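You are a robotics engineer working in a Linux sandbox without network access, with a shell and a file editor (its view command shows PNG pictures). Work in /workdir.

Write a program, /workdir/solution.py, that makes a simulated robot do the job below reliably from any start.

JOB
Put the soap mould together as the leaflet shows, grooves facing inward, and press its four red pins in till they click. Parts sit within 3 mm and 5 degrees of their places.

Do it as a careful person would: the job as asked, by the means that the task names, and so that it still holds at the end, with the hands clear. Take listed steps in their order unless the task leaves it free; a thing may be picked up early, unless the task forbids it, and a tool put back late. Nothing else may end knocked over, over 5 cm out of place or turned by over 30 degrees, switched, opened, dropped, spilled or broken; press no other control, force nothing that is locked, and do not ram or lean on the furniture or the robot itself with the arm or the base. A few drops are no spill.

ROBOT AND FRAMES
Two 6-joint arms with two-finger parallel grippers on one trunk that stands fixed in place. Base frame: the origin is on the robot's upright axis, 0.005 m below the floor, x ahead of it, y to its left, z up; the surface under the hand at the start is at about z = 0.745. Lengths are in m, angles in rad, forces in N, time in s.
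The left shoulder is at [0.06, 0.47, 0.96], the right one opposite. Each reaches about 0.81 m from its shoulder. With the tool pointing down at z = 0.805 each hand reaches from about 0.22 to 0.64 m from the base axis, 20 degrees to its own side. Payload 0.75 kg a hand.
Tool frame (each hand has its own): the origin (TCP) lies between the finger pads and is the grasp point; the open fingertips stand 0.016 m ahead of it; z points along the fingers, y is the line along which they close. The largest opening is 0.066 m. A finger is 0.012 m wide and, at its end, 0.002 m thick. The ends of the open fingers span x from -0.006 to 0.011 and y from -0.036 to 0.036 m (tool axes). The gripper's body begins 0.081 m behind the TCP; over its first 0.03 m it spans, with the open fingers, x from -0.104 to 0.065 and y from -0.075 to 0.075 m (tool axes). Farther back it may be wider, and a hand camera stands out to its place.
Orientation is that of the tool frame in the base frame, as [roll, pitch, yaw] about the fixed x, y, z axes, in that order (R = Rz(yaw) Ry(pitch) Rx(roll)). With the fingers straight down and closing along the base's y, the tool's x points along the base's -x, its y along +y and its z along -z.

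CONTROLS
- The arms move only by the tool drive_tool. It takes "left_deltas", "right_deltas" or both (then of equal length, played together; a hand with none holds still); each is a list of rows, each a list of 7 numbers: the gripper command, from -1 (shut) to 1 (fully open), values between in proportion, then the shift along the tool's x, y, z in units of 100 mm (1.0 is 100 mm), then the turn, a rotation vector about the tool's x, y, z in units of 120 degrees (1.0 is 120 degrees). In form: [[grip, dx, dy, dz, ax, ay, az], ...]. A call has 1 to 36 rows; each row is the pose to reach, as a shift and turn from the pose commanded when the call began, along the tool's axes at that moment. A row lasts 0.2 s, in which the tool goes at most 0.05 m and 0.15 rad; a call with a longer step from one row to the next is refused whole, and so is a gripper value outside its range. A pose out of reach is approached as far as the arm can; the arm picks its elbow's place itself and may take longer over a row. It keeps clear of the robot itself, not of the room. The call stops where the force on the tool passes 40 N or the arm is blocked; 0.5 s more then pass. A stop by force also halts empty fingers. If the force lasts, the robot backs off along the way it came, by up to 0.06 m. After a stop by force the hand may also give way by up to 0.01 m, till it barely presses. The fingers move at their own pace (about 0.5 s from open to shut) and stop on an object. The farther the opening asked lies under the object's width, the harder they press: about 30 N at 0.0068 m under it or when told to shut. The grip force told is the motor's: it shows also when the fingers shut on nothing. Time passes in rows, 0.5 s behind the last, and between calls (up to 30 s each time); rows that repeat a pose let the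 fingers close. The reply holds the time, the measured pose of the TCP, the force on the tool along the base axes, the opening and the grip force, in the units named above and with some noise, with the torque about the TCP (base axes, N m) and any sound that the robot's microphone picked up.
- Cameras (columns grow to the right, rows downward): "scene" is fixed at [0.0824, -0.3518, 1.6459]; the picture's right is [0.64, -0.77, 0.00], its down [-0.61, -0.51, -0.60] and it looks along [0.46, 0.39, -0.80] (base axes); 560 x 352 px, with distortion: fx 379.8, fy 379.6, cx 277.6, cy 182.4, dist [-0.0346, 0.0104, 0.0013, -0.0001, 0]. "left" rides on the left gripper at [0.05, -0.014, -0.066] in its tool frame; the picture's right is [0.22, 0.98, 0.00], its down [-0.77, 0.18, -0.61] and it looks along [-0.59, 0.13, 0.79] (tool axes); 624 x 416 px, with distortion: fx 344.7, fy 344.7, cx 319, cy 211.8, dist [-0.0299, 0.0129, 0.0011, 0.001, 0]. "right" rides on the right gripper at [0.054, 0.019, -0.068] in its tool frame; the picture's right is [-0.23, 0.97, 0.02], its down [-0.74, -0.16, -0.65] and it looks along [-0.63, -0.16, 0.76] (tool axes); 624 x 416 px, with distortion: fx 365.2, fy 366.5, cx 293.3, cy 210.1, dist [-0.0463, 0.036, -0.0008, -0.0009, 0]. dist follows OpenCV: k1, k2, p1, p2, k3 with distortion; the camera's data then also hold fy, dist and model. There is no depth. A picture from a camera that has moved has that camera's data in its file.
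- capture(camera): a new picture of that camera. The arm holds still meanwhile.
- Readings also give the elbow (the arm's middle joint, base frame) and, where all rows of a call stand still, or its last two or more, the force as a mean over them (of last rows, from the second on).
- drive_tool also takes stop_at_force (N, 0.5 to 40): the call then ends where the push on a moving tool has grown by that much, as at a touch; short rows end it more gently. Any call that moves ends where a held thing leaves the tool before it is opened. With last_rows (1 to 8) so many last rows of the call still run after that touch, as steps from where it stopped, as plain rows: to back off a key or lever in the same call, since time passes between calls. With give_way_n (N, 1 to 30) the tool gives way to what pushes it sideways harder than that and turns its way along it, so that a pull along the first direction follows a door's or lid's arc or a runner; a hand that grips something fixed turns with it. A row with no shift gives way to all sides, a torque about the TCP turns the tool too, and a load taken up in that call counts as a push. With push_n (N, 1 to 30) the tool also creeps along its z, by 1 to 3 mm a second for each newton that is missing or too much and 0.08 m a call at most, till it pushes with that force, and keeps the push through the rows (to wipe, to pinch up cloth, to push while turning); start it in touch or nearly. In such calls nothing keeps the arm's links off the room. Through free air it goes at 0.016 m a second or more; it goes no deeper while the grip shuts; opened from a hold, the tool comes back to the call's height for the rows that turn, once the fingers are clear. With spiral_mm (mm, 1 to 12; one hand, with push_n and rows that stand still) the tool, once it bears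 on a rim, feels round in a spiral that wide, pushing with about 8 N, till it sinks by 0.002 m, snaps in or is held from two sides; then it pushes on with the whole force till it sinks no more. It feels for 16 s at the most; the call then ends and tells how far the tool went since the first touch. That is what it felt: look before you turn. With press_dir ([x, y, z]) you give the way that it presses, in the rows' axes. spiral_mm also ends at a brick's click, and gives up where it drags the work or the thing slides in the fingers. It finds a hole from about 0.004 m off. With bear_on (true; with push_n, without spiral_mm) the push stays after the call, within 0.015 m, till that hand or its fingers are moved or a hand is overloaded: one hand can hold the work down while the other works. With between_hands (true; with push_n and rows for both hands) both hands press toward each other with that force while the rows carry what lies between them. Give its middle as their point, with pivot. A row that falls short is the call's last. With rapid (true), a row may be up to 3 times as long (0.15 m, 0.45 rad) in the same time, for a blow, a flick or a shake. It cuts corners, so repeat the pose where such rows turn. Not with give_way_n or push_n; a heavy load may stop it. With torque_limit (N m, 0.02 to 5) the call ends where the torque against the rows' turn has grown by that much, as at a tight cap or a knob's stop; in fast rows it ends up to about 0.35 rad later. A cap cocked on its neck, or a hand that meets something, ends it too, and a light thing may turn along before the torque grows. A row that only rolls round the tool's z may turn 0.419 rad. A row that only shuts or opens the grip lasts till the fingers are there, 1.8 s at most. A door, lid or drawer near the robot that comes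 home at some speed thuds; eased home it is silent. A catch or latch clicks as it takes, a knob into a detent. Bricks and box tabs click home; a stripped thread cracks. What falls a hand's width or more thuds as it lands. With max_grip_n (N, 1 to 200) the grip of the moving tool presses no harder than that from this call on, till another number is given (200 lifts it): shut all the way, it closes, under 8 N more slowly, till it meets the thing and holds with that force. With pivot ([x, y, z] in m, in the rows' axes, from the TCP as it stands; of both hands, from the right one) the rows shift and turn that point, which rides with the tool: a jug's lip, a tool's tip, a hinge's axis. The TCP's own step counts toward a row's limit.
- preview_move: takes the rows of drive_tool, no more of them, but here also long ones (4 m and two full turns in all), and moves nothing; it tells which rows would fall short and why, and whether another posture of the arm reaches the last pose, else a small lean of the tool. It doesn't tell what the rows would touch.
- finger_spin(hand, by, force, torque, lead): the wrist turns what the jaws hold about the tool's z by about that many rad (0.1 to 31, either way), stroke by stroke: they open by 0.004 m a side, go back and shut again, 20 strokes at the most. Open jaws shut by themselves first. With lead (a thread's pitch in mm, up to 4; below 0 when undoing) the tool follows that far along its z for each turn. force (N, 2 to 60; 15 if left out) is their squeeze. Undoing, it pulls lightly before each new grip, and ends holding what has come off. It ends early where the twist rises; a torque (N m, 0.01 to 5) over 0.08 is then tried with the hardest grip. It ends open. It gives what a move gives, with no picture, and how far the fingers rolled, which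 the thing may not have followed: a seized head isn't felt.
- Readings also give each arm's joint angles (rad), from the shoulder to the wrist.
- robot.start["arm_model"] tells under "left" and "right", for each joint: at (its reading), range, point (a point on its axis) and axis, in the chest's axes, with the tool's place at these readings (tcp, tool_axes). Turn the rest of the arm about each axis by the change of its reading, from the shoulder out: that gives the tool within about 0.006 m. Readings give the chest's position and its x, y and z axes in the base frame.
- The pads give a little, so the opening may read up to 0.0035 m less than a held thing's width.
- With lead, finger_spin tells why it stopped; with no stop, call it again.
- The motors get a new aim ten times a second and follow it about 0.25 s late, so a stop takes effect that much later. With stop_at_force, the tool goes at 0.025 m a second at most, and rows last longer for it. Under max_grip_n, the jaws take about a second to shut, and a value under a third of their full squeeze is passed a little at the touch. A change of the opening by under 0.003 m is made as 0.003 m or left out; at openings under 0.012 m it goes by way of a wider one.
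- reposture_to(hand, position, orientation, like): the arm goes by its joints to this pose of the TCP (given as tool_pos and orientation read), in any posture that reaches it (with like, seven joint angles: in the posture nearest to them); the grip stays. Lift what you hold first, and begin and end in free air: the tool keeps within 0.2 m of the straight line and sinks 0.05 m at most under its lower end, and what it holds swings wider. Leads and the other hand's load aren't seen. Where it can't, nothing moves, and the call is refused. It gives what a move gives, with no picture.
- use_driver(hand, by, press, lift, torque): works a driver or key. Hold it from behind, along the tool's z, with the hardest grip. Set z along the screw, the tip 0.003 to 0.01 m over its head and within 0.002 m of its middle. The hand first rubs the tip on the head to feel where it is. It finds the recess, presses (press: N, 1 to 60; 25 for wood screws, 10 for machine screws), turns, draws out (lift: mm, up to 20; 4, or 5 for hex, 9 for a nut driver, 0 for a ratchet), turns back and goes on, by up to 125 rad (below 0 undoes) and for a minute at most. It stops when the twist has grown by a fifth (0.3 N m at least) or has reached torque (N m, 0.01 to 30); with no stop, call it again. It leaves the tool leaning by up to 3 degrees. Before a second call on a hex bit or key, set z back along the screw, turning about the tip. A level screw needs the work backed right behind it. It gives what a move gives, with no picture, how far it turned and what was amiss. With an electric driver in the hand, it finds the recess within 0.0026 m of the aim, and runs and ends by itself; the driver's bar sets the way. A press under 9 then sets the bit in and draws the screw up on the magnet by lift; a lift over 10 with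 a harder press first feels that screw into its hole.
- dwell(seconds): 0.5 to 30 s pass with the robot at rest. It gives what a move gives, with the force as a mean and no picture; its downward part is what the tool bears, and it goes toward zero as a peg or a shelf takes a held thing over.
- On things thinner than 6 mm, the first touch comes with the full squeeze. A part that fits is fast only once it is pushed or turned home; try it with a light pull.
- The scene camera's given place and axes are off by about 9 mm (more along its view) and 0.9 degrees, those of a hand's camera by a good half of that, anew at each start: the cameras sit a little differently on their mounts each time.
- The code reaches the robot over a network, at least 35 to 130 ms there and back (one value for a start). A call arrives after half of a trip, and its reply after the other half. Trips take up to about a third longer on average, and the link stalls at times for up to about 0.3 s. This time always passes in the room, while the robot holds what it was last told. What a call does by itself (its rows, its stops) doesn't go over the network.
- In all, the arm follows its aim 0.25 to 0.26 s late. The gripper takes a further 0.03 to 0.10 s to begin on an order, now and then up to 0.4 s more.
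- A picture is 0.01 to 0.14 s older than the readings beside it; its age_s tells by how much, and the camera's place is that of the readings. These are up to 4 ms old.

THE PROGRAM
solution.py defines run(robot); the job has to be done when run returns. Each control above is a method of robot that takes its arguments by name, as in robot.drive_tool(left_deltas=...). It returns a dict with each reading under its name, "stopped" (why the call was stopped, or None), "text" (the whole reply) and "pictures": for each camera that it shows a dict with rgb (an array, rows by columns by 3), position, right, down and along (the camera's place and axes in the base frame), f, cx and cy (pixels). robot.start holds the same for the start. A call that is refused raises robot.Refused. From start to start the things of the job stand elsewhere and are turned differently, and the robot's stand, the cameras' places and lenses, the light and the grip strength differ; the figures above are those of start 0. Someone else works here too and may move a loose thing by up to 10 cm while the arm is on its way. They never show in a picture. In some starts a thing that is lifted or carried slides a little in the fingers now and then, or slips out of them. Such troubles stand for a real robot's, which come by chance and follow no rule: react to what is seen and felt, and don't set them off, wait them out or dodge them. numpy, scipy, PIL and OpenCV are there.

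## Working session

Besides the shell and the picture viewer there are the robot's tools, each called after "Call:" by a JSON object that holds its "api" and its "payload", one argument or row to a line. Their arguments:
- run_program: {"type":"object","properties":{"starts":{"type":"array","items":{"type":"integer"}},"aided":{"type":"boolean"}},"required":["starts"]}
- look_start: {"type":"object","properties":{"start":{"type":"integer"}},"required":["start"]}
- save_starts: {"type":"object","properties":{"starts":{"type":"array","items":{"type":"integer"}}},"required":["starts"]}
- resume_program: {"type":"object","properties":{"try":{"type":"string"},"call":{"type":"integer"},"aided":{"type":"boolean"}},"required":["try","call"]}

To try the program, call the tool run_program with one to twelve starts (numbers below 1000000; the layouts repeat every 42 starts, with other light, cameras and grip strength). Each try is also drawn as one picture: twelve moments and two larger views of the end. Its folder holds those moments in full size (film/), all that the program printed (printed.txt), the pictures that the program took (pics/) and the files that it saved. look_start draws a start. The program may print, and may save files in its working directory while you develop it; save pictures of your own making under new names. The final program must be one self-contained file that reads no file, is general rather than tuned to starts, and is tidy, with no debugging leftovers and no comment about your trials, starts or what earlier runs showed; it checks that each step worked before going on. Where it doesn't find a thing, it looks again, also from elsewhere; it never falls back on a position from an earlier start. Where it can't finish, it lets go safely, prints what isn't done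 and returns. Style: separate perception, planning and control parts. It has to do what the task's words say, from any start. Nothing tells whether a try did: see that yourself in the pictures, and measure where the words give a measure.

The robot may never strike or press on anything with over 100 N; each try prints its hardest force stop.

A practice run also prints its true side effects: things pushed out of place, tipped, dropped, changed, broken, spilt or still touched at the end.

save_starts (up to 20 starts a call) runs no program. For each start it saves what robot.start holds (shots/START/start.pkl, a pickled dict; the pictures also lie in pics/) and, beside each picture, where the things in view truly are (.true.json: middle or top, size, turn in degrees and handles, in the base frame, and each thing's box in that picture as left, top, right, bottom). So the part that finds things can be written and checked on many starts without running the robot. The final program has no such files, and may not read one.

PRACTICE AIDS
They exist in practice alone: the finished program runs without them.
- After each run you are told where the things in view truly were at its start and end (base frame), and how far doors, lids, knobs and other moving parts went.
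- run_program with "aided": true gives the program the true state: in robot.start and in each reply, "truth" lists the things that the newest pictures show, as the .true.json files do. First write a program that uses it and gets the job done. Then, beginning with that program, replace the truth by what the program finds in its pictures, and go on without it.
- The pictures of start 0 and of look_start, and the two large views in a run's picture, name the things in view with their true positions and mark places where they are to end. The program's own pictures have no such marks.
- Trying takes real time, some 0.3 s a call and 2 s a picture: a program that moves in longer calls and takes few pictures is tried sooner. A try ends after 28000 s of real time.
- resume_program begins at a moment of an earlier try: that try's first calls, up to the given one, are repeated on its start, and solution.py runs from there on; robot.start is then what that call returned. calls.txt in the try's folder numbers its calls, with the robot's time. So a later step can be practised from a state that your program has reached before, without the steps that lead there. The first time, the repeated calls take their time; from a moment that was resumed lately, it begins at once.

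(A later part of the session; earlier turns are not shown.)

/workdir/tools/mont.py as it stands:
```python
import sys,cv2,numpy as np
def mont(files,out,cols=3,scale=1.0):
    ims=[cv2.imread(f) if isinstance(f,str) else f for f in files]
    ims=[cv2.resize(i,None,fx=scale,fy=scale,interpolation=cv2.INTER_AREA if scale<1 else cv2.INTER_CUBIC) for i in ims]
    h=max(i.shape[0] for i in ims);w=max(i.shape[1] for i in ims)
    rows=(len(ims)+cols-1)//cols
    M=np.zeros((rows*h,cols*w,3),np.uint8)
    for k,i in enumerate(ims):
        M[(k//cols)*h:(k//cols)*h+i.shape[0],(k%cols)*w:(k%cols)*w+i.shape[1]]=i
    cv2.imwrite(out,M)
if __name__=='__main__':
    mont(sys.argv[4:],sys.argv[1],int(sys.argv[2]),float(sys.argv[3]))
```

```bash
cd /workdir && cat src/i_* src/k_*
```

```text
# ==================================================================================================
# Control: driving the soft arms. A joint moves only once its command leads it by more than its
# play. Pure shifts are carried out precisely; turns are not, and very small ones are left out.
# ==================================================================================================

ROW_SHIFT, ROW_TURN = 0.1, 120 * DEG  # the units of drive_tool
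LEAST_TURN = 0.011
FREE_PACE, LOADED_PACE, SLOW_PACE = (0.042, 0.13), (0.036, 0.12), (0.012, 0.06)  # most in one row
CREEPING_PACE = 0.003, 0.02
JOINT_GRAIN = np.array([0.6, 0.8, 1.0, 1.2, 1.2, 1.2]) * 1e-3  # the least motion that shows
SAG = np.array([0, -10, 5, 2, -5, 0]) * 1e-3  # the lead that bears the arm's weight
PLAY = np.array([4.2, 27.5, 6.3, 2.3, 2.3, 3.0]) * 1e-3  # the shoulder's is per metre of reach
STIFFNESS = np.array([90, 290, 200, 55, 75, 40])  # N m per rad
EASE = np.array([0.6, 0.85, 0.5, 0, 0, 0])  # the share of its play by which an idle joint may be led
DOUBT = 0.006  # how far the record of a joint's command may be out
DRAG_DOWN, WALL_WEIGHT = 2.3, 0.9  # N, as they show at the wrist


def read_joints(reading, side):
    """Joint angles that agree with the tool's reading and, where that is coarse, with their own."""
    tcp = frame(Rotation.from_euler("xyz", reading[f"{side}_orientation"]).as_matrix(),
                np.subtract(reading[f"{side}_tool_pos"], SHOULDER[side]))
    joints = solve_joints(tcp)
    misfit = np.copysign(np.delete(reading[f"{side}_joint angles"], 2), joints) - joints
    slopes = (solve_joints(nudge(tcp, 1e-6 * np.eye(6)[3:])) - joints) / 1e-6
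    return joints + np.linalg.solve(slopes @ slopes.T + np.eye(3), slopes @ misfit) @ slopes


def play(joints):
    return PLAY * [1, length(link_frames(joints)[3][:2, 3]), 1, 1, 1, 1]


def gauge(pose, tolerances):
    """Turns twists into multiples of some tolerances along and about a pose's axes, in mm and mrad."""
    return np.kron(np.eye(2), pose[:3, :3].T) / np.array(tolerances)[:, None] / MM


def within_reach(arm, tools):
    """Whether the arm can take these poses, at a pinch."""
    return joint_margin(arm.solve(tools)) > min(joint_margin(arm.joints) - 0.02, -0.08)


class Driver:
    """Turns joint paths into rows for drive_tool, and keeps the arms' models up to date."""

    def __init__(self, robot):
        self.robot, self.arms = robot, []
        for side in SIDES:
            tool = shift(*SHOULDER[side]) @ link_frames(read_joints(robot.start, side))[-1]
            picture = robot.capture(camera=side)["pictures"][side]
            self.arms.append(Arm(side, inverse(tool) @ camera_pose(picture), picture))
        self.push, self.clicks = {}, 0
        self.take_in(robot.start)
        self.command = {arm: arm.joints - SAG for arm in self.arms}
        self.jaws = {arm: FULL_OPENING for arm in self.arms}
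        self.drift = {}  # by how much the record has been amended, for an arm that is hemmed in

    def take_in(self, reading):
        self.reading = {key: value for key, value in reading.items() if key != "pictures"}  #DBG
        self.clicks += any(sound in reading.get("text", "") for sound in ("snap", "click"))
        for arm in self.arms:
            arm.joints, arm.opening = read_joints(reading, arm.side), reading[f"{arm.side}_opening"]
            wrist = apply(arm.tool(), [0, 0, -WRIST_TO_TCP])
            wrench = np.r_[reading[f"{arm.side}_ft_force"], reading[f"{arm.side}_wrist_torque"]]
            torque = -arm.jacobian(wrist)[:, 1] @ wrench
            self.push[arm] = torque / length(wrist[:2] - arm.mount[:2, 3]) - DRAG_DOWN
            if arm.load:
                arm.load.pose = arm.tool() @ arm.hold
                self.push[arm] += WALL_WEIGHT * ("wall" in arm.load.kind)

    def capture(self, arm=None):
        name = arm.side if arm else "scene"
        return View(self.robot.capture(camera=name)["pictures"][name], self.arms, arm)

    def send(self, arm, commands, **options):
        """Plays joint commands, one to a row; tells whether all of them ran."""
        start, stopped = arm.joints, False
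        for first in range(0, len(commands), 36):
            origin = link_frames(self.command[arm] + SAG)[-1]
            poses = link_frames(np.array(commands[first:first + 36]) + SAG)[-1]
            rows = offset(inverse(origin) @ poses, np.eye(4))
            for row, previous in zip(rows, [np.zeros(6), *rows]):
                if length(row[3:] - previous[3:]) < LEAST_TURN:
                    row[3:] = previous[3:]
            grip = np.full(len(rows), np.clip(2 * self.jaws[arm] / FULL_OPENING - 1, -1, 1))
            deltas = np.c_[grip, rows[:, :3] / ROW_SHIFT, rows[:, 3:] / ROW_TURN]
            try:
                reply = self.robot.drive_tool(**{f"{arm.side}_deltas": deltas.tolist()}, **options)
            except self.robot.Refused as refusal:
                raise Setback(f"the {arm.side} arm refused a move") from refusal
            self.take_in(reply)
            self.command[arm] = solve_joints(origin @ nudge(np.eye(4), rows[-1])) - SAG
            if stopped := bool(reply["stopped"]):
                break
        if stopped:
            self.command[arm] = arm.joints - SAG
        elif self.push[arm] < 1.5:
            self.reckon_command(arm, start, [*commands[:-1], self.command[arm]])
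        for hand in self.arms:
            if hand.load and hand.opening < EMPTY_OPENING:
                raise Setback(f"the {hand.load.kind} slipped out of the {hand.side} hand")
        return not stopped

    def reckon_command(self, arm, start, commands):
        """Renews the record of the command from where the joints are and which way they came."""
        expected, width, motion = start, play(arm.joints), arm.joints - start
        for command in commands:
            expected = np.clip(expected, command - width, command + width)
        unforeseen = (expected == start) & (np.abs(motion) > 2.5 * JOINT_GRAIN)
        lead = np.where(unforeseen, np.sign(motion) * width, commands[-1] - expected)
        amendment = arm.joints + lead - commands[-1]
        if arm in self.drift:
            amendment = np.clip(self.drift[arm] + amendment, -DOUBT, DOUBT) - self.drift[arm]
            self.drift[arm] += amendment
        self.command[arm] = commands[-1] + amendment

    def hem_in(self, arm, hemmed=True):
        """Notes whether the tool may be held back by what it touches, so that trims don't wind it up."""
        if hemmed:
            self.drift.setdefault(arm, np.zeros(6))
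        else:
            self.drift.pop(arm, None)

    def rows(self, arm, commands, pace):
        """Thins a path of joint commands out to as few rows as the pace allows."""
        commands = joint_path([self.command[arm], *commands], 0.008)
        poses = link_frames(commands)[-1]
        steps = offset(poses[1:], poses[:-1])
        time = np.r_[0, np.cumsum((length(steps.reshape(-1, 2, 3)) / pace).max(1))]
        count = int(time[-1]) + 1
        return [*commands[np.searchsorted(time, np.arange(1, count) * time[-1] / count)], commands[-1]]

    def transit(self, arm, way):
        self.hem_in(arm, False)
        rows = self.rows(arm, way[1:], LOADED_PACE if arm.load else FREE_PACE)
        if not self.send(arm, rows + rows[-1:]) or travel(arm.joints, way[-1]) > 0.25:
            raise Setback(f"the {arm.side} arm was stopped on its way")

    def glide(self, arm, goal, pace=SLOW_PACE, **options):
        """Takes up the joints' play, then moves the tool along a straight line."""
        twist = offset(goal, arm.tool())
        count = int(max(length(twist[:3]) / pace[0], length(twist[3:]) / pace[1])) + 1
        path = nudge(arm.tool(), np.linspace(0, twist, count + 1)[1:])
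        if not within_reach(arm, path).all():
            raise Setback(f"the {arm.side} arm cannot reach that far")
        commands, reached = [self.command[arm]], arm.joints
        for joints in arm.solve(path):
            moving = np.abs(joints - reached) > JOINT_GRAIN
            lead = np.sign(joints - reached) * play(joints)
            for aim in (reached, joints) if len(commands) == 1 else (joints,):
                commands.append(np.where(moving, aim + lead, commands[-1]))
            reached = np.where(moving, joints, reached)
        return self.send(arm, joint_path(commands, 0.14)[1:], **options)

    def best_shift(self, arm, slopes, wanted, guess):
        """The pure shift of the command that does most of what is wanted, and what it leaves undone."""
        joints_per_shift = np.linalg.inv(arm.jacobian(arm.tool()[:3, 3]))[:, :3]
        widths = np.outer((0.8, 1.15), play(arm.joints))[:, None]
        slack = np.clip(self.command[arm] - arm.joints, -play(arm.joints), play(arm.joints))
        present = self.command[arm] - arm.joints + slack * (widths / play(arm.joints) - 1)
        for reach, step in ((0.008, 0.0008), (0.0012, 0.0002)):
            shifts = guess + grid(*[span(reach, step)] * 3)
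            leads = present + shifts @ joints_per_shift.T
            left = wanted - (leads - np.clip(leads, -widths, widths)) @ slopes.T
            shrug = np.maximum(widths - leads, 0)[0, :, 1]  # the shoulder is best kept ready to sink
            best = np.argmin((left ** 2).sum(2).mean(0) + length(shifts) / 0.04 + shrug / 0.012)
            guess = shifts[best]
        return guess, left[:, best].mean(0)

    def best_command(self, arm, slopes, wanted):
        """The command that does what is wanted with the fewest joints, reversed as little as may be."""
        present, width, options = self.command[arm] - arm.joints, play(arm.joints), []
        for used in grid(*[(0, 1)] * 6):
            columns = slopes * used
            change = np.linalg.solve(columns.T @ columns + np.eye(6) / 0.1 ** 2, columns.T @ wanted)
            scatter = 0.3 * JOINT_GRAIN ** 2 + (0.08 * (np.sign(change) * width - present)) ** 2
            cost = np.sum((columns @ change - wanted) ** 2) + (columns ** 2 @ scatter).sum()
            options.append((cost, change))
        change = min(options, key=lambda option: option[0])[1]
        at_ease = np.clip(present, -EASE * width, EASE * width)
        return arm.joints + np.where(change != 0, change + np.sign(change) * width, at_ease)

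    def trim(self, arm, point, twist, weights, may_turn=True):
        """Makes up a small twist about a point that rides with the tool, if it can by a pure shift."""
        slopes, wanted = weights @ arm.jacobian(point), weights @ twist
        step, left = self.best_shift(arm, slopes, wanted, twist[:3])
        if not may_turn or np.abs(left).max() < 0.9:
            note("   shift", step / MM, left)  #DBG
            return self.shift_by(arm, step)
        command = self.best_command(arm, slopes, wanted)
        poses = link_frames(np.array([self.command[arm], command]))[-1]
        rows = self.rows(arm, [command], FREE_PACE)
        if length(offset(*poses)[3:]) < 1.5 * LEAST_TURN:  # so go by a detour within the shoulder's play
            detour = 1.5 * np.copysign(play(arm.joints), arm.joints - command) * np.eye(6)[1]
            rows = [command + detour, command]
        note("   turn", (command - self.command[arm]) * 1e3, len(rows))  #DBG
        return self.send(arm, rows)

    def shift_by(self, arm, step):
        steps = np.linspace(0, step, int(length(step) / 0.005) + 2)[1:]
        pose = link_frames(self.command[arm] + SAG)[-1]
        return self.send(arm, solve_joints(shift(*steps.T) @ pose) - SAG)

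    def settle(self, arm, riding, goal, tolerances, tries):
        """Trims a frame that rides with the tool to a goal; tells whether it came near enough."""
        weights = gauge(goal, tolerances)
        for attempt in range(tries + 1):
            pose, patience = arm.tool() @ riding, 1 + 0.5 * attempt / tries
            twist = offset(goal, pose)
            note("  settle", gauge(goal, np.ones(6)) @ twist, self.push[arm])  #DBG
            if np.abs(weights @ twist).max() < patience:
                return True
            if attempt < tries:
                self.trim(arm, pose[:3, 3], twist, weights / patience)
        return False

    def press(self, arm, point, aim, force):
        """Shifts a point that rides with the tool to an aim, where it is to bear down with a force."""
        slopes = arm.jacobian(point)[:3]
        bend = -force * slopes[2] / STIFFNESS
        lead = bend + np.clip(bend / 0.004, -1, 1) * play(arm.joints)
        return self.shift_by(arm, aim - point + slopes @ (arm.joints + lead - self.command[arm]))

    def drag(self, arm, goal):
        """Commands a pose, however far the tool trails it."""
        return self.send(arm, self.rows(arm, [arm.solve(goal)], CREEPING_PACE))

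    def set_jaws(self, arm, opening, rows=2):
        self.jaws[arm] = opening
        self.send(arm, [self.command[arm]] * rows)
# ==================================================================================================
# The job
# ==================================================================================================

NOMINAL_TABLE = 0.745
MOST_STEPS, MOST_SETBACKS = 150, 8  # in all, and in a row
MOST_SETBACKS = 4  #DBG
SURVEYS = (((0.28, 0.02), (0.34, 0.24), (0.56, 0.22), (0.47, 0.35), (0.6, 0.44), (0.38, 0.46)),
           ((0.36, 0.08), (0.22, 0.16), (0.26, 0.38), (0.5, 0.56), (0.7, 0.5), (0.68, 0.3), (0.45, 0.2)))


class Job:
    def __init__(self, robot):
        self.driver = Driver(robot)
        self.bench = Bench(self.driver.arms, NOMINAL_TABLE)
        self.skills = Skills(self.driver, self.bench)
        self.skills.job = self  #DBG
        self.router = None
        self.agenda = [self.get_bearings, self.take_stock, self.draw_base_near]  # to do before going on
        self.reviewed = False  # whether the mould has been looked over since it was last touched

    def locate_base(self):
        bench, views = self.bench, [self.driver.capture()]
        for arm in bench.arms:
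            self.skills.go(arm, arm.rest)
        base = None if bench.setbacks else find_base(views + [self.driver.capture()], bench.table)
        for x, y in np.roll([(0.46, 0.06), (0.46, -0.06), (0.46, 0.2), (0.46, -0.2), (0.36, 0.01)],
                            -bench.setbacks, 0):
            if base is None:
                arm = bench.arms[int(y < 0)]
                base = find_base([self.skills.look(arm, np.array([x, y, bench.table]), 0.42)], bench.table)
                self.skills.go(arm, arm.rest)
        if base is None:
            raise Setback("the mould's base is not to be seen")
        bench.base = base

    def get_bearings(self):
        """Finds the base, and calibrates both arms on it."""
        bench, views = self.bench, []
        for arm in bench.arms:
            arm.set_errors(0 * arm.errors)
        self.locate_base()
        for arm in bench.arms:
            for posture in plan_calibration(bench, arm, 11):
                self.skills.go(arm, posture)
                views.append(self.driver.capture(arm))
            self.skills.go(arm, arm.rest)
        views = calibrate(bench.arms, bench.base, views)
        if min(sum(view.arm is arm for view in views) for arm in bench.arms) < 8 - bench.setbacks:
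            raise Setback("the pictures of the base disagree")
        bench.table, bench.homes["base"] = bench.base.pose[2, 3], Part("base", bench.base.pose, 1)
        bench.parts = [bench.base, find_leaflet(views + [self.driver.capture()], bench)]

    def look_at_mould(self, count=2):
        """Finds the mould anew in at least so many views, and gives them."""
        bench, views = self.bench, []
        for distance, arm in itertools.product((0.3, 0.36, 0.44), bench.arms):
            if not arm.load:
                views.append(self.skills.look(arm, bench.base.middle, distance, views))
                if len(views) >= count and find_mould(views, bench):
                    return views
        raise Setback("the mould is not to be found")

    def take_stock(self, views=()):
        """Looks over the table for the loose things, and again from elsewhere if any are lacking."""
        bench, views = self.bench, list(views)
        for targets in SURVEYS:
            for arm, sign in zip(bench.arms, (1, -1)):
                for target in np.c_[np.multiply(targets, [1, sign]), [bench.table] * len(targets)]:
                    if bench.outline is None or bench.inset(target) > -0.03:
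                        views.append(self.skills.look(arm, target, 0.35))
                self.skills.go(arm, arm.rest)
            keep("stock", views, bench)  #DBG
            bench.outline = find_outline(views, bench.table)
            bench.fence = find_fence(bench.outline)
            find_stock(views, bench)
            note("STOCK", len(bench.parts), [kind for kind in SEATS if lacking(bench, kind)])  #DBG
            sure = all(part.quality > GOOD for part in bench.loose)
            if sure and not any(lacking(bench, kind) for kind in (*SEATS, "block")):
                break

    def draw_base_near(self):
        for _ in range(3):
            if plan := plan_draw(self.bench):
                self.skills.draw_base(*plan)
                self.look_at_mould()

    def review(self):
        views = self.look_at_mould(4)
        keep("review", views, self.bench)  #DBG
        review_mould(views, self.bench)
        self.reviewed = True

    def recover(self):
        """Gets the hands clear after a setback, and looks at things anew."""
        bench = self.bench
        self.get_clear()
        views = self.look_at_mould()
        if any(arm.load for arm in bench.arms):
            review_mould(views, bench)
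        else:
            self.take_stock(views)

    def get_clear(self):
        bench = self.bench
        for arm in bench.arms:
            if arm.load and arm.opening < EMPTY_OPENING:
                bench.parts.remove(arm.load)
                arm.load = None
        for arm in bench.arms:
            if bench.clearance(*arm.balls(loaded=True)) < ELBOW_ROOM / 2:
                self.skills.rise(arm)

    def advance(self):
        """Takes the next step toward filling one of the seats whose turn it is."""
        bench, skills, self.reviewed = self.bench, self.skills, False
        kinds, indices = zip(*bench.due_seats)
        for arm in bench.arms:
            if arm.load and arm.load.kind != kinds[0]:
                return skills.put_down(arm, plan_lay_aside(bench, arm))
        for part in bench.mould[1:]:
            if not part.checked and not any(arm.load for arm in bench.arms):
                return skills.press_home(part) if part.kind == "pin" else skills.coax_home(part)
        if kinds[0] == "pin" and not any(arm.load for arm in bench.arms) and (plan := plan_slide(bench)):
            return skills.slide(*plan)
        if not self.router or self.router.sample.kind != kinds[0]:
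            self.router = Router(bench, kinds[0])
        step = self.router.next_step(indices)
        note("ROUTE", harness.rdesc(step))  #DBG
        if step.action == "pick":
            skills.pick(step.arm, step.part, step.target)
        elif step.action == "hand over":
            skills.hand_over(step.arm, step.target)
        elif step.action == "put down":
            skills.put_down(step.arm, step.target)
        else:
            Fitting(skills, step.arm, step.target).perform()

    def work(self):
        bench, fewest = self.bench, len(self.bench.open_seats)
        for _ in range(MOST_STEPS):
            if 14 - len(bench.open_seats) >= harness.STOP: return  #DBG
            if bench.setbacks >= MOST_SETBACKS or self.reviewed and not bench.open_seats:
                break
            try:
                if self.agenda:
                    self.agenda[0]()
                    self.agenda.pop(0)
                elif bench.open_seats:
                    self.advance()
                else:
                    self.review()
                checkpoint(self, f"step{14 - len(bench.open_seats)}")  #DBG
            except Setback as setback:
                print(f"Setback: {setback}.")
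                note("SETBACK", setback)  #DBG
                bench.setbacks += 1
                for arm in bench.arms:
                    arm.failures += 1
                if bench.parts and self.recover not in self.agenda:
                    self.agenda.insert(0, self.recover)
                checkpoint(self, "setback")  #DBG
            if len(bench.open_seats) < fewest:
                bench.setbacks, fewest = 0, len(bench.open_seats)
        self.finish()

    def finish(self):
        """Lays down what is still held, takes the hands away and tells how the job stands."""
        bench = self.bench
        with suppress(Setback):
            self.get_clear()
        for arm in bench.arms:
            with suppress(Setback):
                if arm.load:
                    self.skills.put_down(arm, plan_lay_aside(bench, arm))
            with suppress(Setback):
                self.skills.go(arm, arm.rest)
        undone = [kind for kind, _ in bench.open_seats]
        undone += [part.kind for part in bench.parts if part.checked and not bench.sits(part)]
        for kind in SEATS:
            if kind in undone:
                print(f"Not done: {undone.count(kind)} of the {kind}s are not in place.")
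        if not undone:
            print("The mould is put together and its pins are pressed home.")
        note("FINISH", undone)  #DBG


def run(robot):
    Job(robot).work()
```

```bash
cd /workdir && cat src/f_* src/g_*
```

```text
# ==================================================================================================
# Perception: keeping track of the loose parts, the mould and the hands' loads
# ==================================================================================================

FAINT, POOR, GOOD = 0.24, 0.3, 0.45  # qualities of a fit


def hold_basis(tool, part):
    """Turns twists about the fingertips, along the tool's axes, into twists of a held part."""
    axes, lever = tool[:3, :3], part.pose[:3, 3] - apply(tool, [0, 0, 0.01])
    return np.block([[axes, np.cross(axes.T, lever).T], [np.zeros((3, 3)), axes]])


def hold_spread(tool, part, looseness=1.0):
    """How unsure a held part's pose is: mostly along the pads, and a little by the arm's readings."""
    basis = hold_basis(tool, part) * looseness * [0.003, 0.0005, 0.003, 0.02, 0.06, 0.012]
    return basis @ basis.T + spread(0.3 * MM, 0.0015)


def pad_twists(tool, part, along, deep, pitch):
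    """Twists of a part between the pads: all combinations of some steps along x and z and round y."""
    return grid(along, [0], deep, [0], pitch, [0]) @ hold_basis(tool, part).T


def slide_along(views, bench, part, covariance):
    """Moves a bar to where it fits best along its length, which its long edges alone don't tell."""
    pose, finds = part.pose, []
    twists = np.outer(span(0.009, 0.001), np.r_[pose[:3, 0], 0, 0, 0])
    for slide in span(0.045, 0.015):
        part.pose = pose @ shift(slide)
        finds.append((try_pose(views, [part], bench.parts, covariance, twists) - abs(slide), part.pose))
    part.pose = max(finds, key=lambda find: find[0])[1]
    note("  slide", np.array([q for q, _ in finds]) * 100, length(part.pose[:3, 3] - pose[:3, 3]) / MM)  #DBG


def find_load(views, bench, arm, carried=False):
    """Searches for how the load lies between the fingers, first where it was, then ever more widely."""
    part, tool = arm.load, arm.tool()

    def attempt(x, z, pitch):
        part.pose = tool @ shift(x, 0, z + 0.01) @ turn("y", pitch) @ shift(z=-0.01) @ arm.hold
        twists = pad_twists(tool, part, span(0.007, 0.001), span(0.007, 0.001), span(0.09, 0.01))
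        return try_pose(views, [part], bench.parts, hold_spread(tool, part), twists), part.pose

    quality, pose = try_pose(views, [part], bench.parts, hold_spread(tool, part)), part.pose
    first = quality  #DBG
    slips = grid(span(0.024 * carried, 0.012), span(0.012 * carried, 0.012), span(0.48, 0.16))
    for slip in slips[np.argsort(length(slips * [1, 1, 0.06]))]:
        if quality > GOOD and slip[:2 if part.kind == "pin" else 3].any():  # a pin's head fits at any slant
            continue
        found = attempt(*slip)
        if found[0] > (max(quality, POOR) + 0.06 if slip.any() else quality + 0.04):
            quality, pose = found
    note(" load", first, quality, offset(inverse(tool) @ pose @ inverse(arm.hold), np.eye(4)) * 1e3, arm.opening / MM)  #DBG
    if quality > POOR:
        part.pose = pose
        if carried and part.kind != "pin":
            slide_along(views, bench, part, hold_spread(tool, part))
        arm.hold = inverse(tool) @ part.pose
    part.pose = tool @ arm.hold
    return quality > POOR


def follow(views, bench, parts, reach=0.008):
    """Looks for some resting parts near where they were; leaves them there if the fit is poor."""
    before = parts[0].pose
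    twists = sliding_twists(before, span(reach, reach / 6), span(reach, reach / 8), span(6 * reach, reach))
    quality = try_pose(views, parts, bench.parts, part_spread(parts[0]), twists)
    note("  follow", parts[0].kind, len(parts), quality, offset(parts[0].pose, before) * 1e3)  #DBG
    if quality < POOR:
        move_together(parts, before)
    return quality > POOR


def belied(views, bench, parts):
    """Whether some parts should show well in the views, but don't."""
    found, expected = Fit(trace_all(views, parts, bench.parts, 4), None).evidence(width=2.0)
    return expected > 40 and found < POOR * expected


def track_part(views, bench, part):
    """Fits a loose part and its neighbours anew; tells whether it is still about where it was."""
    others, before = [other for other in bench.loose if other is not part], part.middle
    for holder in others:
        if holder.kind == "holder" and part.gap_to(holder) < -0.002:
            follow(views, bench, [part] + [other for other in others if other.gap_to(holder) < -0.002])
    for other in others:
        if part.gap_to(other) < 0.04:
            follow(views, bench, [other], 0.003)
    found = follow(views, bench, [part])
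    if found and part.kind != "pin":
        slide_along(views, bench, part, part_spread(part))
    keep("part", views, part, bench.parts)  #DBG
    return found and length(part.middle - before) < 0.02


def find_seated(views, bench, part, least=FAINT):
    """Tells whether a part is at its seat, and finds how it lies there: maybe some way up, or askew."""
    if part.kind == "pin":
        ways = shift(z=np.arange(0, 0.05, 0.008))
    else:
        first, second = grid(*[[0] + [height * MM for height, _ in GATES[part.kind]]] * 2).T
        ways = shift(z=(first + second) / 2) @ turn("y", (first - second) / part.size[0])
    twists = grid(span(0.003, 0.001), span(0.003, 0.001), span(0.004, 0.001), [0], [0], [0])
    views, before, finds = closest_views(views, part, 4) or views, part.pose, []
    covariance = flat_spread(1 * MM, 0.01, 2 * MM, 0.015)
    for part.pose in (before, *bench.seat_pose(part.kind, part.seat) @ ways):
        finds.append((try_pose(views, [part], bench.parts, covariance, twists) - 0.04 * bool(finds), part.pose))
    quality, part.pose = max(finds, key=lambda find: find[0])
    note("  seated", part.kind, part.seat, np.array([q for q, _ in finds]) * 100)  #DBG
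    if quality < least * (0.55 if part.kind == "long divider" else 1):  # white on white
        part.pose = before
        return False
    fit(views, bench.parts, [([part], covariance)], [other for other in bench.mould if other is not part])
    return True


def review_mould(views, bench):
    """Checks the parts in the mould, and looks for any more in the seats whose turn it is."""
    for part in bench.mould[:0:-1]:
        if find_seated(views, bench, part):
            bench.judge(part)
        elif not part.checked or bench.is_free(part) and belied(views, bench, [part]):
            bench.parts.remove(part)
    for kind, index in bench.open_seats:
        part = Part(kind, bench.seat_pose(kind, index), bench.base.scale, index)
        vacant = all((other.kind, other.seat) != (kind, index) for other in bench.parts)
        if vacant and (kind, index) in bench.due_seats and find_seated(views, bench, part, POOR):
            doubles = [other for other in bench.parts if other.kind == kind and part.gap_to(other) < 0]
            if all(other in bench.loose for other in doubles):
                bench.parts = [other for other in bench.parts if other not in doubles] + [part]
                bench.judge(part)


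def find_mould(views, bench):
    """Finds the mould anew, wherever it may have been moved; tells whether that worked."""
    mould, rough, finds = bench.mould, find_base(views, bench.table), []
    for pose in [bench.base.pose] + ([rough.pose] if rough else []):
        move_together(mould, pose)
        twists = sliding_twists(pose, span(0.016, 0.002), span(0.016, 0.002), span(0.07, 0.01))
        finds.append((try_pose(views, mould, bench.parts, flat_spread(0.004, 0.02), twists), bench.base.pose))
    quality, pose = max(finds, key=lambda find: find[0])
    move_together(mould, pose)
    note("mould", quality, pose[:3, 3] / MM, yaw_of(pose) / DEG)  #DBG
    return quality > POOR


def track_mould(views, bench, arm=None):
    """Fits the mould as a whole, then part by part together with an arm's load."""
    mould, pinned = bench.mould, sum(part.kind == "pin" and part.checked for part in bench.mould) > 1
    before = bench.base.pose  #DBG
    for part in mould[1:]:
        if pinned and part.checked:
            part.pose = bench.seat_pose(part.kind, part.seat)
    if belied(views, bench, mould) and not follow(views, bench, mould):
        raise Setback("the mould is not where it was")
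    fit(views, bench.parts, [(mould, flat_spread(0.4 * MM, 0.002))])
    groups = [([arm.load], hold_spread(arm.tool(), arm.load, 0.3))] if arm else []
    for part in mould[1:]:
        if part.checked and not pinned and belied(views, bench, [part]):
            follow(views, bench, [part])
        play = flat_spread(0.15 * MM, 0.0015) if pinned else flat_spread(0.3 * MM, 0.003)
        groups.append(([part], play if part.checked else spread(0.001, 0.01)))
    result = fit(views, bench.parts, groups, [bench.base])
    note("  mould", result.quality(*mould), offset(bench.base.pose, before)[[0, 1, 5]] * 1e3, *[bench.misses(p)[:2, :2] / MM for p in mould if "wall" in p.kind])  #DBG
    if arm:
        arm.hold = inverse(arm.tool()) @ arm.load.pose
    return result
# ==================================================================================================
# Planning: ways through free air, and places to look from
# ==================================================================================================

ELBOW_ROOM = 0.025  # kept from everything in free air
JOINT_PACE = np.array([1.6, 1.6, 1.3, 1.0, 1.0, 1.0])  # relative time that a radian takes


def travel(start, goal):
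    return length((goal - start) * JOINT_PACE)


def gap_between(first, second):
    """The gap between two sets of balls, or between each pair of many."""
    (a, a_radii), (b, b_radii) = first, second
    squares = (a * a).sum(-1)[..., :, None] + (b * b).sum(-1)[..., None, :] - 2 * a @ b.swapaxes(-1, -2)
    return (np.sqrt(np.abs(squares)) - a_radii[:, None] - b_radii).min((-1, -2))


def rooms(bench, arm, joints):
    """In each of these postures, the room to the things, over the table and to the other arm."""
    balls = arm.balls(joints, loaded=True)
    aloft = (balls[0][..., 2] - balls[1]).min(-1) - bench.table - WALL_HEIGHT * MM  # over things unknown
    apart = gap_between(balls, bench.other(arm).balls(loaded=True))
    return np.stack([bench.clearance(*balls), aloft, apart], -1)


def joint_path(corners, step):
    legs = [np.linspace(a, b, int(travel(a, b) / step) + 2)[1:] for a, b in zip(corners, corners[1:])]
    return np.vstack([corners[0], *legs])


def plan_transit(bench, arm, goal):
    """Postures by way of which the arm gets to the goal without touching anything, or None."""
    start, lift = arm.joints, np.array([0, -1, 0, 0, 0, 0])
    ends, vias = rooms(bench, arm, np.array([start, goal])), [[]]
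    for amount in (0.08, 0.16, 0.3, 0.5):
        first, last = start + amount * lift, goal + amount * lift
        vias += [[first], [last], [(first + last) / 2], [first, last]]
        for waist in (start[0], goal[0], 0):
            vias.append([first, np.r_[waist, REST[1:3], (start + goal)[3:] / 2], last])
    scatter = np.random.default_rng(0).normal(size=(40, 6)) * [0.3, 0.3, 0.3, 0.6, 0.4, 0.6]
    vias += [[start + 0.1 * lift, (start + goal) / 2 + 0.3 * lift + s, goal + 0.1 * lift] for s in scatter]
    tools = arm.tool(np.array([start, goal]))
    exits = arm.solve(np.array([tools @ shift(z=-0.07), shift(-0.05, 0, 0.05) @ tools, shift(z=0.07) @ tools]))
    vias += [[first, last] for first in (start, *exits[:, 0]) for last in (*exits[:, 1], goal)]
    vias += [[first, REST + 1.5 * s, last] for first, last in exits[:2] for s in scatter]
    ways = [np.array([start, *(np.clip(q, JOINT_LOW, JOINT_HIGH) for q in via), goal]) for via in vias]
    for way in sorted(ways, key=lambda way: travel(way[:-1], way[1:]).sum()):
        path = joint_path(way, 0.06)
        needed = (ends[:, None] + 0.06 * travel(way[[0, -1], None], path)[..., None]).min(0)
        if (rooms(bench, arm, path) > np.minimum(needed, ELBOW_ROOM) - 0.003).all():
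            return way
    return None


def plan_retreat(bench, arm):
    """The pose to which an open hand draws back from the other hand's load."""
    angle, distance = grid(np.arange(-45, 46, 15) * DEG, (0.05, 0.07, 0.09, 0.11)).T
    goals, halfway = (arm.tool() @ shift(far * np.sin(angle), 0, -far * np.cos(angle))
                      for far in (distance, distance / 3))
    other, postures = bench.other(arm), arm.solve(goals)
    free = np.minimum(rooms(bench, arm, postures).min(1), ELBOW_ROOM)
    free += np.minimum(gap_between(arm.balls(arm.solve(halfway)), other.balls()), 0.01)
    merit = free + np.minimum(joint_margin(postures), 0.05) - 0.01 * np.abs(angle) - 0.05 * distance
    return goals[merit.argmax()]


def viewpoints(arm, target, distances, slants):
    """Postures from which the camera has the target in the part of its picture that is free."""
    bearings = [(distance, slant, azimuth) for distance in distances for slant in np.multiply(slants, DEG)
                for azimuth in np.linspace(0, 2 * np.pi, int(24 * np.sin(slant)) + 1, endpoint=False)]
    distance, slant, azimuth = np.array(bearings).T[..., None]
    cameras = (shift(*target) @ turn("z", azimuth) @ turn("y", slant + np.pi) @ shift(z=-distance)
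               @ turn("z", np.arange(0, 360, 20) * DEG) @ turn("x", -0.25))
    joints = arm.solve(cameras.reshape(-1, 4, 4) @ inverse(arm.eye))
    return joints[joint_margin(joints) > 0.1]


def first_free(bench, arm, postures, others=()):
    """The first of these postures that has room, also when the other arm takes some other postures."""
    other, blocked = bench.other(arm), []
    for batch in np.array_split(postures, len(postures) // 40 + 1):
        x, y, _ = arm.tool(batch)[:, :3, 3].T
        free = (rooms(bench, arm, batch).min(1) > 1.2 * ELBOW_ROOM) & (x < 0.72) & (np.abs(y) < 0.6)
        for joints in others:
            free &= gap_between(arm.balls(batch), other.balls(joints, loaded=True)) > ELBOW_ROOM
        for posture in batch[free]:
            if all(travel(posture, each) > 0.8 for each in blocked):
                if not other.load or plan_transit(bench, arm, posture) is not None:
                    return posture
                blocked.append(posture)
    raise Setback(f"the {arm.side} hand finds no place to look from")


def plan_look(bench, arm, target, distance, earlier=()):
    """A handy posture to look down on a target, from another direction than the earlier views."""
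    postures = viewpoints(arm, target, (distance, 1.3 * distance), (0, 12, 24, 36, 48))
    sight = arm.camera(postures)[:, :3, 3] - target
    cost = 0.3 * travel(arm.joints, postures) - 3 * unit(sight)[:, 2] + 2 * length(sight) / distance
    for view in earlier:
        cost += 4 * np.maximum(0.55 - length(unit(sight) - unit(view.pose[:3, 3] - target)), 0)
    return first_free(bench, arm, postures[np.argsort(cost + 2 * bench.whim(len(cost)))])


def levers(points, pivot):
    """How each point moves (3 x 6) with a twist about the pivot."""
    return np.array([np.c_[np.eye(3), np.cross(point - pivot, np.eye(3))] for point in points])


def plan_watch(bench, arm, others, part=None):
    """A posture from which to measure best where a part is; by default, the other hand's load.

    The other arm will take the given postures; the first of them is the one that matters most.
    """
    holder, lens = bench.other(arm), View(arm.picture, [arm], arm)
    part = part or Part(holder.load.kind, holder.tool(others[0]) @ holder.hold, holder.load.scale)
    scene = [other for other in bench.resting if other is not part]
    rows = part.shape.outline(np.array([1.0, 0, 1]))
    rows = rows[np.linspace(0, len(rows) - 1, 36).astype(int)]
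    points, tangents = apply(part.pose, rows[:, :3] * part.scale), rows[:, 3:6] @ part.pose[:3, :3].T
    postures = viewpoints(arm, part.middle, (0.15, 0.19, 0.24, 0.3, 0.38), (15, 30, 42, 54, 64, 73))
    cameras = arm.camera(postures)
    local, rays = apply(inverse(cameras), points), cameras[:, None, :3, 3] - points
    pixels, directions, distances = lens.pixels(local), unit(rays), length(rays)
    shows = np.all([lens.shows(pixels + step) for step in grid((-12, 12), (-12, 12))], 0)
    for centre, radius in zip(*holder.balls(others[0])):
        along = np.clip((directions * (centre - points)).sum(-1), 0, distances)
        shows &= length(points + along[..., None] * directions - centre) > 1.15 * radius
    for k, point in enumerate(points):
        shows[:, k] &= cast_rays(point, directions[:, k], scene)[0] > distances[:, k]
    normals = np.cross(tangents, directions) * (shows / (0.002 * distances))[..., None]
    slopes = np.einsum("nka,kai->nki", normals, levers(points, part.pose[:3, 3]))
    prior = hold_spread(holder.tool(others[0]), part)
    covariance = np.linalg.inv(slopes.swapaxes(1, 2) @ slopes + np.linalg.inv(prior))
    marks = levers(apply(part.pose, part.marks[:-1]), part.pose[:3, 3]) * [[1], [1], [0.6]]
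    variance = np.einsum("mai,nij,maj->nm", marks, covariance, marks, optimize=True)
    sight = directions.mean(1)
    grazing = np.maximum(0.5 - np.abs(sight @ part.pose[:3, 1]), 0) * (part.kind != "pin")
    grazing += 1.5 * np.maximum(0.42 - sight[:, 2], 0)  # against the room's edges
    grazing += 3 * np.maximum(0.62 - sight[:, 2], 0) * (part.kind == "long divider")  # white on white
    cost = np.sqrt(variance.max(1)) / MM + 0.025 * travel(arm.joints, postures) + grazing - 0.4 * shows.mean(1)
    posture = first_free(bench, arm, postures[np.argsort(cost + 2 * bench.whim(len(cost)))], others)
    k = np.argmin(length(postures - posture)); note(" watcher", np.sqrt(variance[k].max()) / MM, shows[k].mean(), rays[k].mean(0) @ part.pose[:3, :3] / MM)  #DBG
    return posture


def plan_calibration(bench, arm, count):
    """Postures that show the base and together tell most about the arm's errors, in a handy order."""
    middle = bench.base.middle
    postures = viewpoints(arm, middle, (0.2, 0.27, 0.36), (0, 15, 30, 45))
    centres, radii = arm.balls(postures)
    safe = (centres[..., 2] - radii).min(1) > bench.table + 0.11
    safe &= (apply(inverse(bench.base.pose), centres)[..., 1] + radii).max(1) < 0.1
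    postures = postures[safe & (np.abs(postures[:, 3]) < 1.6)]
    postures = postures[rooms(bench, arm, postures).min(1) > 0.05]
    errors, cameras = arm.errors, arm.camera(postures)
    changed = [motion @ cameras for motion in (*shift(*0.03 * np.eye(3)), turn("z", 0.03))]
    changed.append(frame(cameras[:, :3, :3], middle + 1.03 * (cameras[:, :3, 3] - middle)))
    for change in np.diag(ERROR_SPREAD):
        arm.set_errors(errors + change)
        changed.append(arm.camera(postures))
    arm.set_errors(errors)
    slopes = [offset(poses, cameras) / np.repeat(CAMERA_SLACK, 3) for poses in changed]
    gains = np.einsum("ink,jnk,n->nij", slopes, slopes, 0.25 / length(cameras[:, :3, 3] - middle))
    known, chosen = np.eye(len(slopes)), []
    for _ in range(count):
        worth = np.linalg.slogdet(known + gains)[1]
        worth[chosen] = -np.inf
        chosen.append(worth.argmax())
        known += gains[chosen[-1]]
    chosen.sort(key=lambda k: postures[k, 5])
    trip = [postures[chosen.pop(0)]]
    while chosen:
        trip.append(postures[chosen.pop(travel(trip[-1], postures[chosen]).argmin())])
    return trip
```

```bash
cd /workdir && cat tools/n.sh tools/ov.sh tmp/r.py; grep -n -E "STUCK|COAX|push plan|pushed|PLACED|SETBACK" runs/030_start3/notes.txt | cut -c1-200 | head -50
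```

```text
#!/bin/bash
# n.sh run from to [pattern]
awk -v a=$2 -v b=$3 '$1>=a && $1<=b' runs/$1/notes.txt | grep -E "${4:- AT |CAUGHT|THROUGH|feel|SETBACK|press|TEXT}" | sed -E 's/^ *([0-9]+) +[0-9.]+ +/\1 /; s/([0-9]\.[0-9]{2})[0-9]/\1/g' | cut -c1-${W:-170}
#!/bin/bash
# ov.sh RUN : one line per start
for r in runs/$1_*; do echo -n "${r#runs/}: "; grep -E "ROUTE|THROUGH|SETBACK|snap|CRASH|END|thud|force" $r/notes.txt | sed -E 's/^ *([0-9]+) +[0-9.]+ +/\1 /; s/^[0-9]+ THROUGH .* attempt (.*)/\1/; s/^([0-9]+) ROUTE ([0-9]+)\.. (.)[a-z]* ?(.)[a-z]* pick (.).*/|\1 \3\4\2\5/; s/^[0-9]+ ROUTE .* hand over.*/>/; s/^[0-9]+ ROUTE .* put down.*/_/; s/^[0-9]+ ROUTE .* fit . (.).*/#\1:/; s/^([0-9]+) SETBACK (the |there is )?(.*)/[\1 \3]/; s/^.*heard: snap.*/*/; s/^([0-9]+) .*thud.*/(\1 thud)/; s/^([0-9]+) TEXT.*force.*/(\1 F)/; s/cannot be made out in the/unseen/; s/long divider/ld/; s/short divider/sd/; s/ arm cannot reach that far/ reach/; s/END cpu ([0-9]+).* real ([0-9]+).*/END \1 \2/' | tr '\n' ' '; echo; done
import sys;sys.path.insert(0,'dev')
from load import *
for d in sys.argv[1:]:
    job=undump(sorted(glob.glob(d+'/ck_*step2.pkl'))[0]);bench=job.bench;bench.setbacks=0
    print(d,bench.base.pose[:3,3],yaw_of(bench.base.pose)/DEG)
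    for index in (0,1):
        s=-SEATS["short wall"][index][1,0]
        seat=bench.seat_pose("short wall",index)
        for name,pose in (("lodged",seat@shift(s*.005,0,.0205)),("far up",seat@shift(-s*.0015,0,.011)@turn("y",s*.115)),("liner",seat@shift(0,.001,.0045))):
            w=Part("short wall",pose,bench.base.scale,index);bench.parts.append(w)
            t=time.time();print('--',index,name)
            try:plan_coax(bench,w)
            except Setback as e:print(e)
            print(round(time.time()-t,1));bench.parts.remove(w)
112: 161  273.4 PLACED long wall 0 True [-0.1 -1.0 0.1 -0.1 0.0 0.0 -0.1 -1.0 0.1]
192: 209  326.6 PLACED long wall 1 True [1.2 0.4 0.1 1.1 -1.5 0.5 1.1 -0.4 0.3]
264: 254  383.6 PLACED short wall 1 False [5.1 -1.7 21.4 5.0 -2.4 21.7 5.0 -1.8 21.6]
266: 254  383.6  STUCK overhang [4.8 -5.4] across [2.6 -0.2] sunk [-0.9 -1.0] splay [0.2 0.4]
267: 254  383.6  COAX [5.1 -4.8 -3.1 2.1 -5.1 0.8 -0.3 -0.7] short wall [-1.0 0.0 0.0] 6.251
268: 254  383.6  push plan 0.334 0 [0.5 0.1 -0.8] [0.8 0.4 0.5]
272: 258  393.2 PLACED short wall 1 False [5.7 -2.1 21.3 5.7 -3.0 21.4 5.7 -2.4 21.4]
275: 261  399.8  pushed -2.731 [-2.3 -1.7 0.1] [-3.1 4.5 1.9]
277: 262  400.5  pushed 0.403 [0.3 0.4 -0.2] [-4.8 5.4 2.9]
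278: 262  400.5  pushed 0.403 [-4.8 5.4 2.9]
281: 266  403.4 PLACED short wall 1 True [0.2 -1.9 0.1 0.2 -2.8 0.2 0.2 -2.7 0.2]
383: 331  475.7 PLACED short wall 0 False [-5.3 -1.0 20.9 -5.4 4.0 21.1 -5.4 1.4 21.0]
385: 331  475.7  STUCK overhang [4.3 -7.5] across [2.0 -0.4] sunk [0.0 -0.6] splay [1.0 2.3]
386: 331  475.7  COAX [5.9 -4.3 -2.5 1.5 -5.9 2.6 -0.1 -0.9] short wall [1.0 0.0 0.0] 6.574
387: 331  475.7  push plan 0.453 1 [0.5 0.0 -0.8] [0.7 0.5 0.5]
391: 336  487.1 PLACED short wall 0 False [-5.2 -1.3 21.4 -5.2 3.7 21.3 -5.2 1.2 21.4]
396: 340  494.7  pushed -2.425 [-2.9 0.9 -0.7] [-8.0 -6.9 2.4]
398: 341  495.4  pushed -2.229 [-2.7 1.0 -0.9] [-9.0 -6.3 2.4]
400: 342  496.2  pushed -1.965 [-6.3 -2.9 4.5]
403: 346  499.1 PLACED short wall 0 False [0.6 -1.1 7.9 0.1 3.0 22.2 -2.6 0.9 15.0]
405: 346  499.1  STUCK overhang [0.2 -2.4] across [2.2 0.6] sunk [11.5 -0.4] splay [0.1 2.6]
406: 346  499.1  COAX [1.6 -2.3 2.6 -1.0 0.4] long wall [0.0 1.0 0.0] 2.948
407: 346  499.1  push plan inf 0 [-0.6 0.3 -0.8] [-0.8 -0.4 0.4]
408: 346  499.1  COAX [1.6 -2.3 2.6 -1.0 0.4] short wall [1.0 0.0 0.0] 1.549
409: 346  499.1  push plan 0.483 1 [0.6 0.0 -0.8] [-0.7 -0.5 -0.6]
413: 350  507.3 PLACED short wall 0 False [0.6 -0.8 7.9 0.1 3.0 22.1 -2.6 1.1 14.9]
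420: 355  515.4  pushed -2.113 [-3.3 3.0 0.3] [-7.2 -6.8 3.8]
422: 356  516.1  pushed -1.944 [-3.3 3.6 -0.7] [-9.0 -7.6 4.1]
424: 357  516.9  pushed -1.854 [-11.2 -8.5 3.5]
427: 361  519.8 PLACED short wall 0 False [0.6 -0.6 7.9 0.1 3.0 22.1 -2.5 1.2 14.9]
429: 361  519.8  STUCK overhang [0.2 -2.5] across [0.2 0.5] sunk [11.5 -0.3] splay [0.0 2.7]
430: 361  519.8  COAX [2.3 -2.1 2.6 -0.2 0.3] long wall [0.0 1.0 0.0] 3.025
431: 361  519.8  push plan inf 0 [-0.6 0.3 -0.8] [-0.8 -0.4 0.4]
432: 361  519.8  COAX [2.3 -2.1 2.6 -0.2 0.3] short wall [1.0 0.0 0.0] 1.505
433: 361  519.8  push plan 0.482 1 [0.6 0.0 -0.8] [-0.7 -0.5 -0.6]
437: 365  523.3 PLACED short wall 0 False [0.6 -0.7 7.9 0.1 2.9 22.1 -2.5 1.1 14.9]
442: 369  530.5  pushed -1.916 [-3.1 3.0 -0.6] [-6.2 -5.1 3.6]
444: 370  531.2  pushed -2.049 [-3.2 3.0 -0.8] [-7.8 -6.7 1.3]
446: 371  532.0  pushed -1.956 [-8.3 -5.4 4.3]
449: 375  534.7 PLACED short wall 0 False [0.6 -0.8 7.9 0.1 2.8 22.1 -2.5 1.1 14.9]
451: 375  534.7  STUCK overhang [0.2 -2.5] across [0.0 0.7] sunk [11.6 -0.3] splay [0.0 2.7]
452: 375  534.7  COAX [2.2 -1.6 3.0 -1.1 1.3] long wall [0.0 1.0 0.0] 3.082
453: 375  534.7  push plan inf 0 [-0.6 0.3 -0.8] [-0.8 -0.4 0.4]
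454: 375  534.7  COAX [2.2 -1.6 3.0 -1.1 1.3] short wall [1.0 0.0 0.0] 1.479
455: 375  534.7  push plan 0.482 1 [0.6 0.0 -0.8] [-0.7 -0.5 -0.6]
459: 379  538.2 PLACED short wall 0 False [0.6 -0.8 7.9 0.1 2.9 22.2 -2.5 1.1 14.9]
462: 382  544.6  pushed -2.659 [-2.7 -0.2 -2.8] [-5.4 -6.2 3.7]
464: 383  545.4  pushed -2.375 [-2.5 0.0 -3.1] [-7.2 -6.7 2.3]
466: 384  546.4  pushed -2.544 [-9.1 -8.0 -0.2]
469: 388  549.1 PLACED short wall 0 False [0.6 -0.7 7.9 0.1 3.0 22.2 -2.5 1.2 14.9]
```

```bash
cd /workdir && cat dev/load.py; ls runs/030_start3 | head -50; cat tools/build.py
```

```text
import sys,pickle,glob,time,os;sys.path[:0]=['/workdir/dev','/workdir/tools']
from mont import mont
for _f in sorted(glob.glob('/workdir/src/[a-z]_*.py')):exec(compile(open(_f).read(),_f,'exec'))
np.set_printoptions(linewidth=200,suppress=True,precision=2)
import harness
from harness import note,draw,checkpoint,keep,undump,dump,records
harness.G=globals()
NAMES={'long mould wall':'long wall','short mould wall':'short wall','long divider':'long divider','short divider':'short divider','locking pin':'pin','pin block':'block','divider holder':'holder','mould base':'base','soap mould leaflet':'leaflet'}
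SHAPES["guard"]=Shape().add_solid((1000,200,260),"white")
def truth_of(d,upto=1e9):
    T={}
    for c,n,kw,r in records(d):
        if c>upto:break
        for t in r.get('truth') or []:
            if not any(k[0]==t['name'] and length(np.subtract(k[1],t['centre']))<.004 for k in T):T[(t['name'],tuple(t['centre']))]=t
    return list(T.values())
def true_parts(d,base):
    T=truth_of(d);b=[t for t in T if t['name']=='mould base'][0]
    f=lambda t:shift(*t['centre'][:2],t['foot_top_z'][0])@turn('z',t['yaw']*DEG)
    M=base.pose@inverse(f(b));out=[]
    for t in T:
        p=Part(NAMES[t['name']],M@f(t),base.scale);p.t=t;p.c=apply(M,t['centre']);out.append(p)
    return out
def surveys():
    for f in sorted(glob.glob('/workdir/runs/0*_*/ck_*survey.pkl')):
        j=undump(f)
        if len(j.cal)>10:yield os.path.dirname(f),j
class Friction:pass
Part.checked=False
def plan_pic(j,views,area=None,step=0.001,parts=None):
    b=j.bench;area=WORKSPACE if area is None else area
    top=TopView(b.table+0.015,step,area);im=np.uint8(top.blend(views,lambda v:v.rgb.astype(np.float32)))[:,:,::-1].copy()
    for p in parts or b.parts:
        for box in (p.shape.boxes if p.kind=='pin' else [(p.shape.low,p.shape.high)]):
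            c=apply(p.pose,grid(*zip(*box))*p.scale)[:,:2]
            cv2.polylines(im,[cv2.convexHull(np.int32((c-area[0])/step))],True,(255,0,255))
    return np.ascontiguousarray(im.swapaxes(0,1)[::-1,::-1])
Bench.setbacks=0;Bench.dice=np.random.default_rng(0)
def quiet():globals()['note']=lambda *a:0
Bench.fence=np.array([0.2,-0.98,0]),0.62
Arm.failures=0
Bench.homes={}
Part.pushes=0
calls.txt
ck_0053_step0.pkl
ck_0103_step0.pkl
ck_0113_step0.pkl
ck_0123_step0.pkl
ck_0132_step0.pkl
ck_0136_over.pkl
ck_0161_step1.pkl
ck_0172_step1.pkl
ck_0177_over.pkl
ck_0209_step2.pkl
ck_0218_step2.pkl
ck_0222_over.pkl
ck_0254_step2.pkl
ck_0266_step3.pkl
ck_0276_step3.pkl
ck_0288_step3.pkl
ck_0292_over.pkl
ck_0331_step3.pkl
ck_0346_step3.pkl
ck_0361_step3.pkl
ck_0375_step3.pkl
ck_0388_step3.pkl
ck_0401_setback.pkl
ck_0427_step3.pkl
ck_0442_step3.pkl
ck_0454_step3.pkl
ck_0467_step3.pkl
ck_0479_step3.pkl
ck_0495_setback.pkl
ck_0545_step3.pkl
ck_0560_step3.pkl
ck_0573_step3.pkl
ck_0588_step3.pkl
ck_0603_step3.pkl
ck_0617_setback.pkl
ck_0667_step3.pkl
ck_0683_step3.pkl
ck_0698_step3.pkl
ck_0711_step3.pkl
ck_0724_step3.pkl
ck_0738_setback.pkl
film
film.png
k_0079_stock.pkl
k_0103_stock.pkl
k_0105_part.pkl
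k_0107_part.pkl
k_0125_part.pkl
k_0127_part.pkl
"""build.py final | [resume=ck.pkl] [action=file.py]"""
import sys,glob,re
src='\n\n'.join(open(f).read() for f in sorted(glob.glob('/workdir/src/[a-z]_*.py')))
if 'final' in sys.argv:
    src=''.join(l for l in src.splitlines(True) if '#DBG' not in l)
else:
    o=dict(a.split('=') for a in sys.argv[1:]);o={k:v if k=='stop' else glob.glob('/workdir/'+v)[0] for k,v in o.items()};print(o)
    src+=f'''

import sys;sys.path.insert(0,'/workdir/dev');import harness
from harness import note,checkpoint,keep
cv2.setNumThreads(1)
_run=run
def run(robot):harness.main(robot,globals(),_run,**{o!r})
'''
compile(src,'solution.py','exec')
open('/workdir/solution.py','w').write(src);print(len(src.splitlines()),'lines')
import ast,builtins,dis,types
tree=ast.parse(src);g={}
if 'final' in sys.argv:exec(compile(src,'s','exec'),g)
else:exec(compile(src.split('\nimport sys;')[0],'s','exec'),g);g.update(dict.fromkeys('note checkpoint keep harness _run sys'.split()))
def walk(c):
    for i in dis.get_instructions(c):
        if i.opname=='LOAD_GLOBAL' and i.argval not in g and not hasattr(builtins,i.argval):print('UNDEFINED',i.argval,c.co_name)
    for k in c.co_consts:
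        if isinstance(k,types.CodeType):walk(k)
walk(compile(src,'s','exec'))
N=list(ast.walk(tree))
defined={n.attr for n in N if isinstance(n,ast.Attribute) and isinstance(n.ctx,ast.Store)}|{n.name for n in N if isinstance(n,ast.FunctionDef)}|{n.target.id for n in N if isinstance(n,ast.AnnAssign)}|{'softness'}
for n in N:
    if isinstance(n,ast.Attribute) and ast.unparse(n.value).split('.')[-1] in('self','bench','driver','skills','arm','part','pin','view','step') and n.attr not in defined:print('NO ATTR',ast.unparse(n),n.lineno)
used={n.id for n in N if isinstance(n,ast.Name) and isinstance(n.ctx,ast.Load)}|{n.attr for n in N if isinstance(n,ast.Attribute) and isinstance(n.ctx,ast.Load)}
un=[k for k in list(g)+list(defined) if k not in used and not k.startswith('_') and k not in('run','sys')]
if un:print('UNUSED',sorted(set(un)))
```

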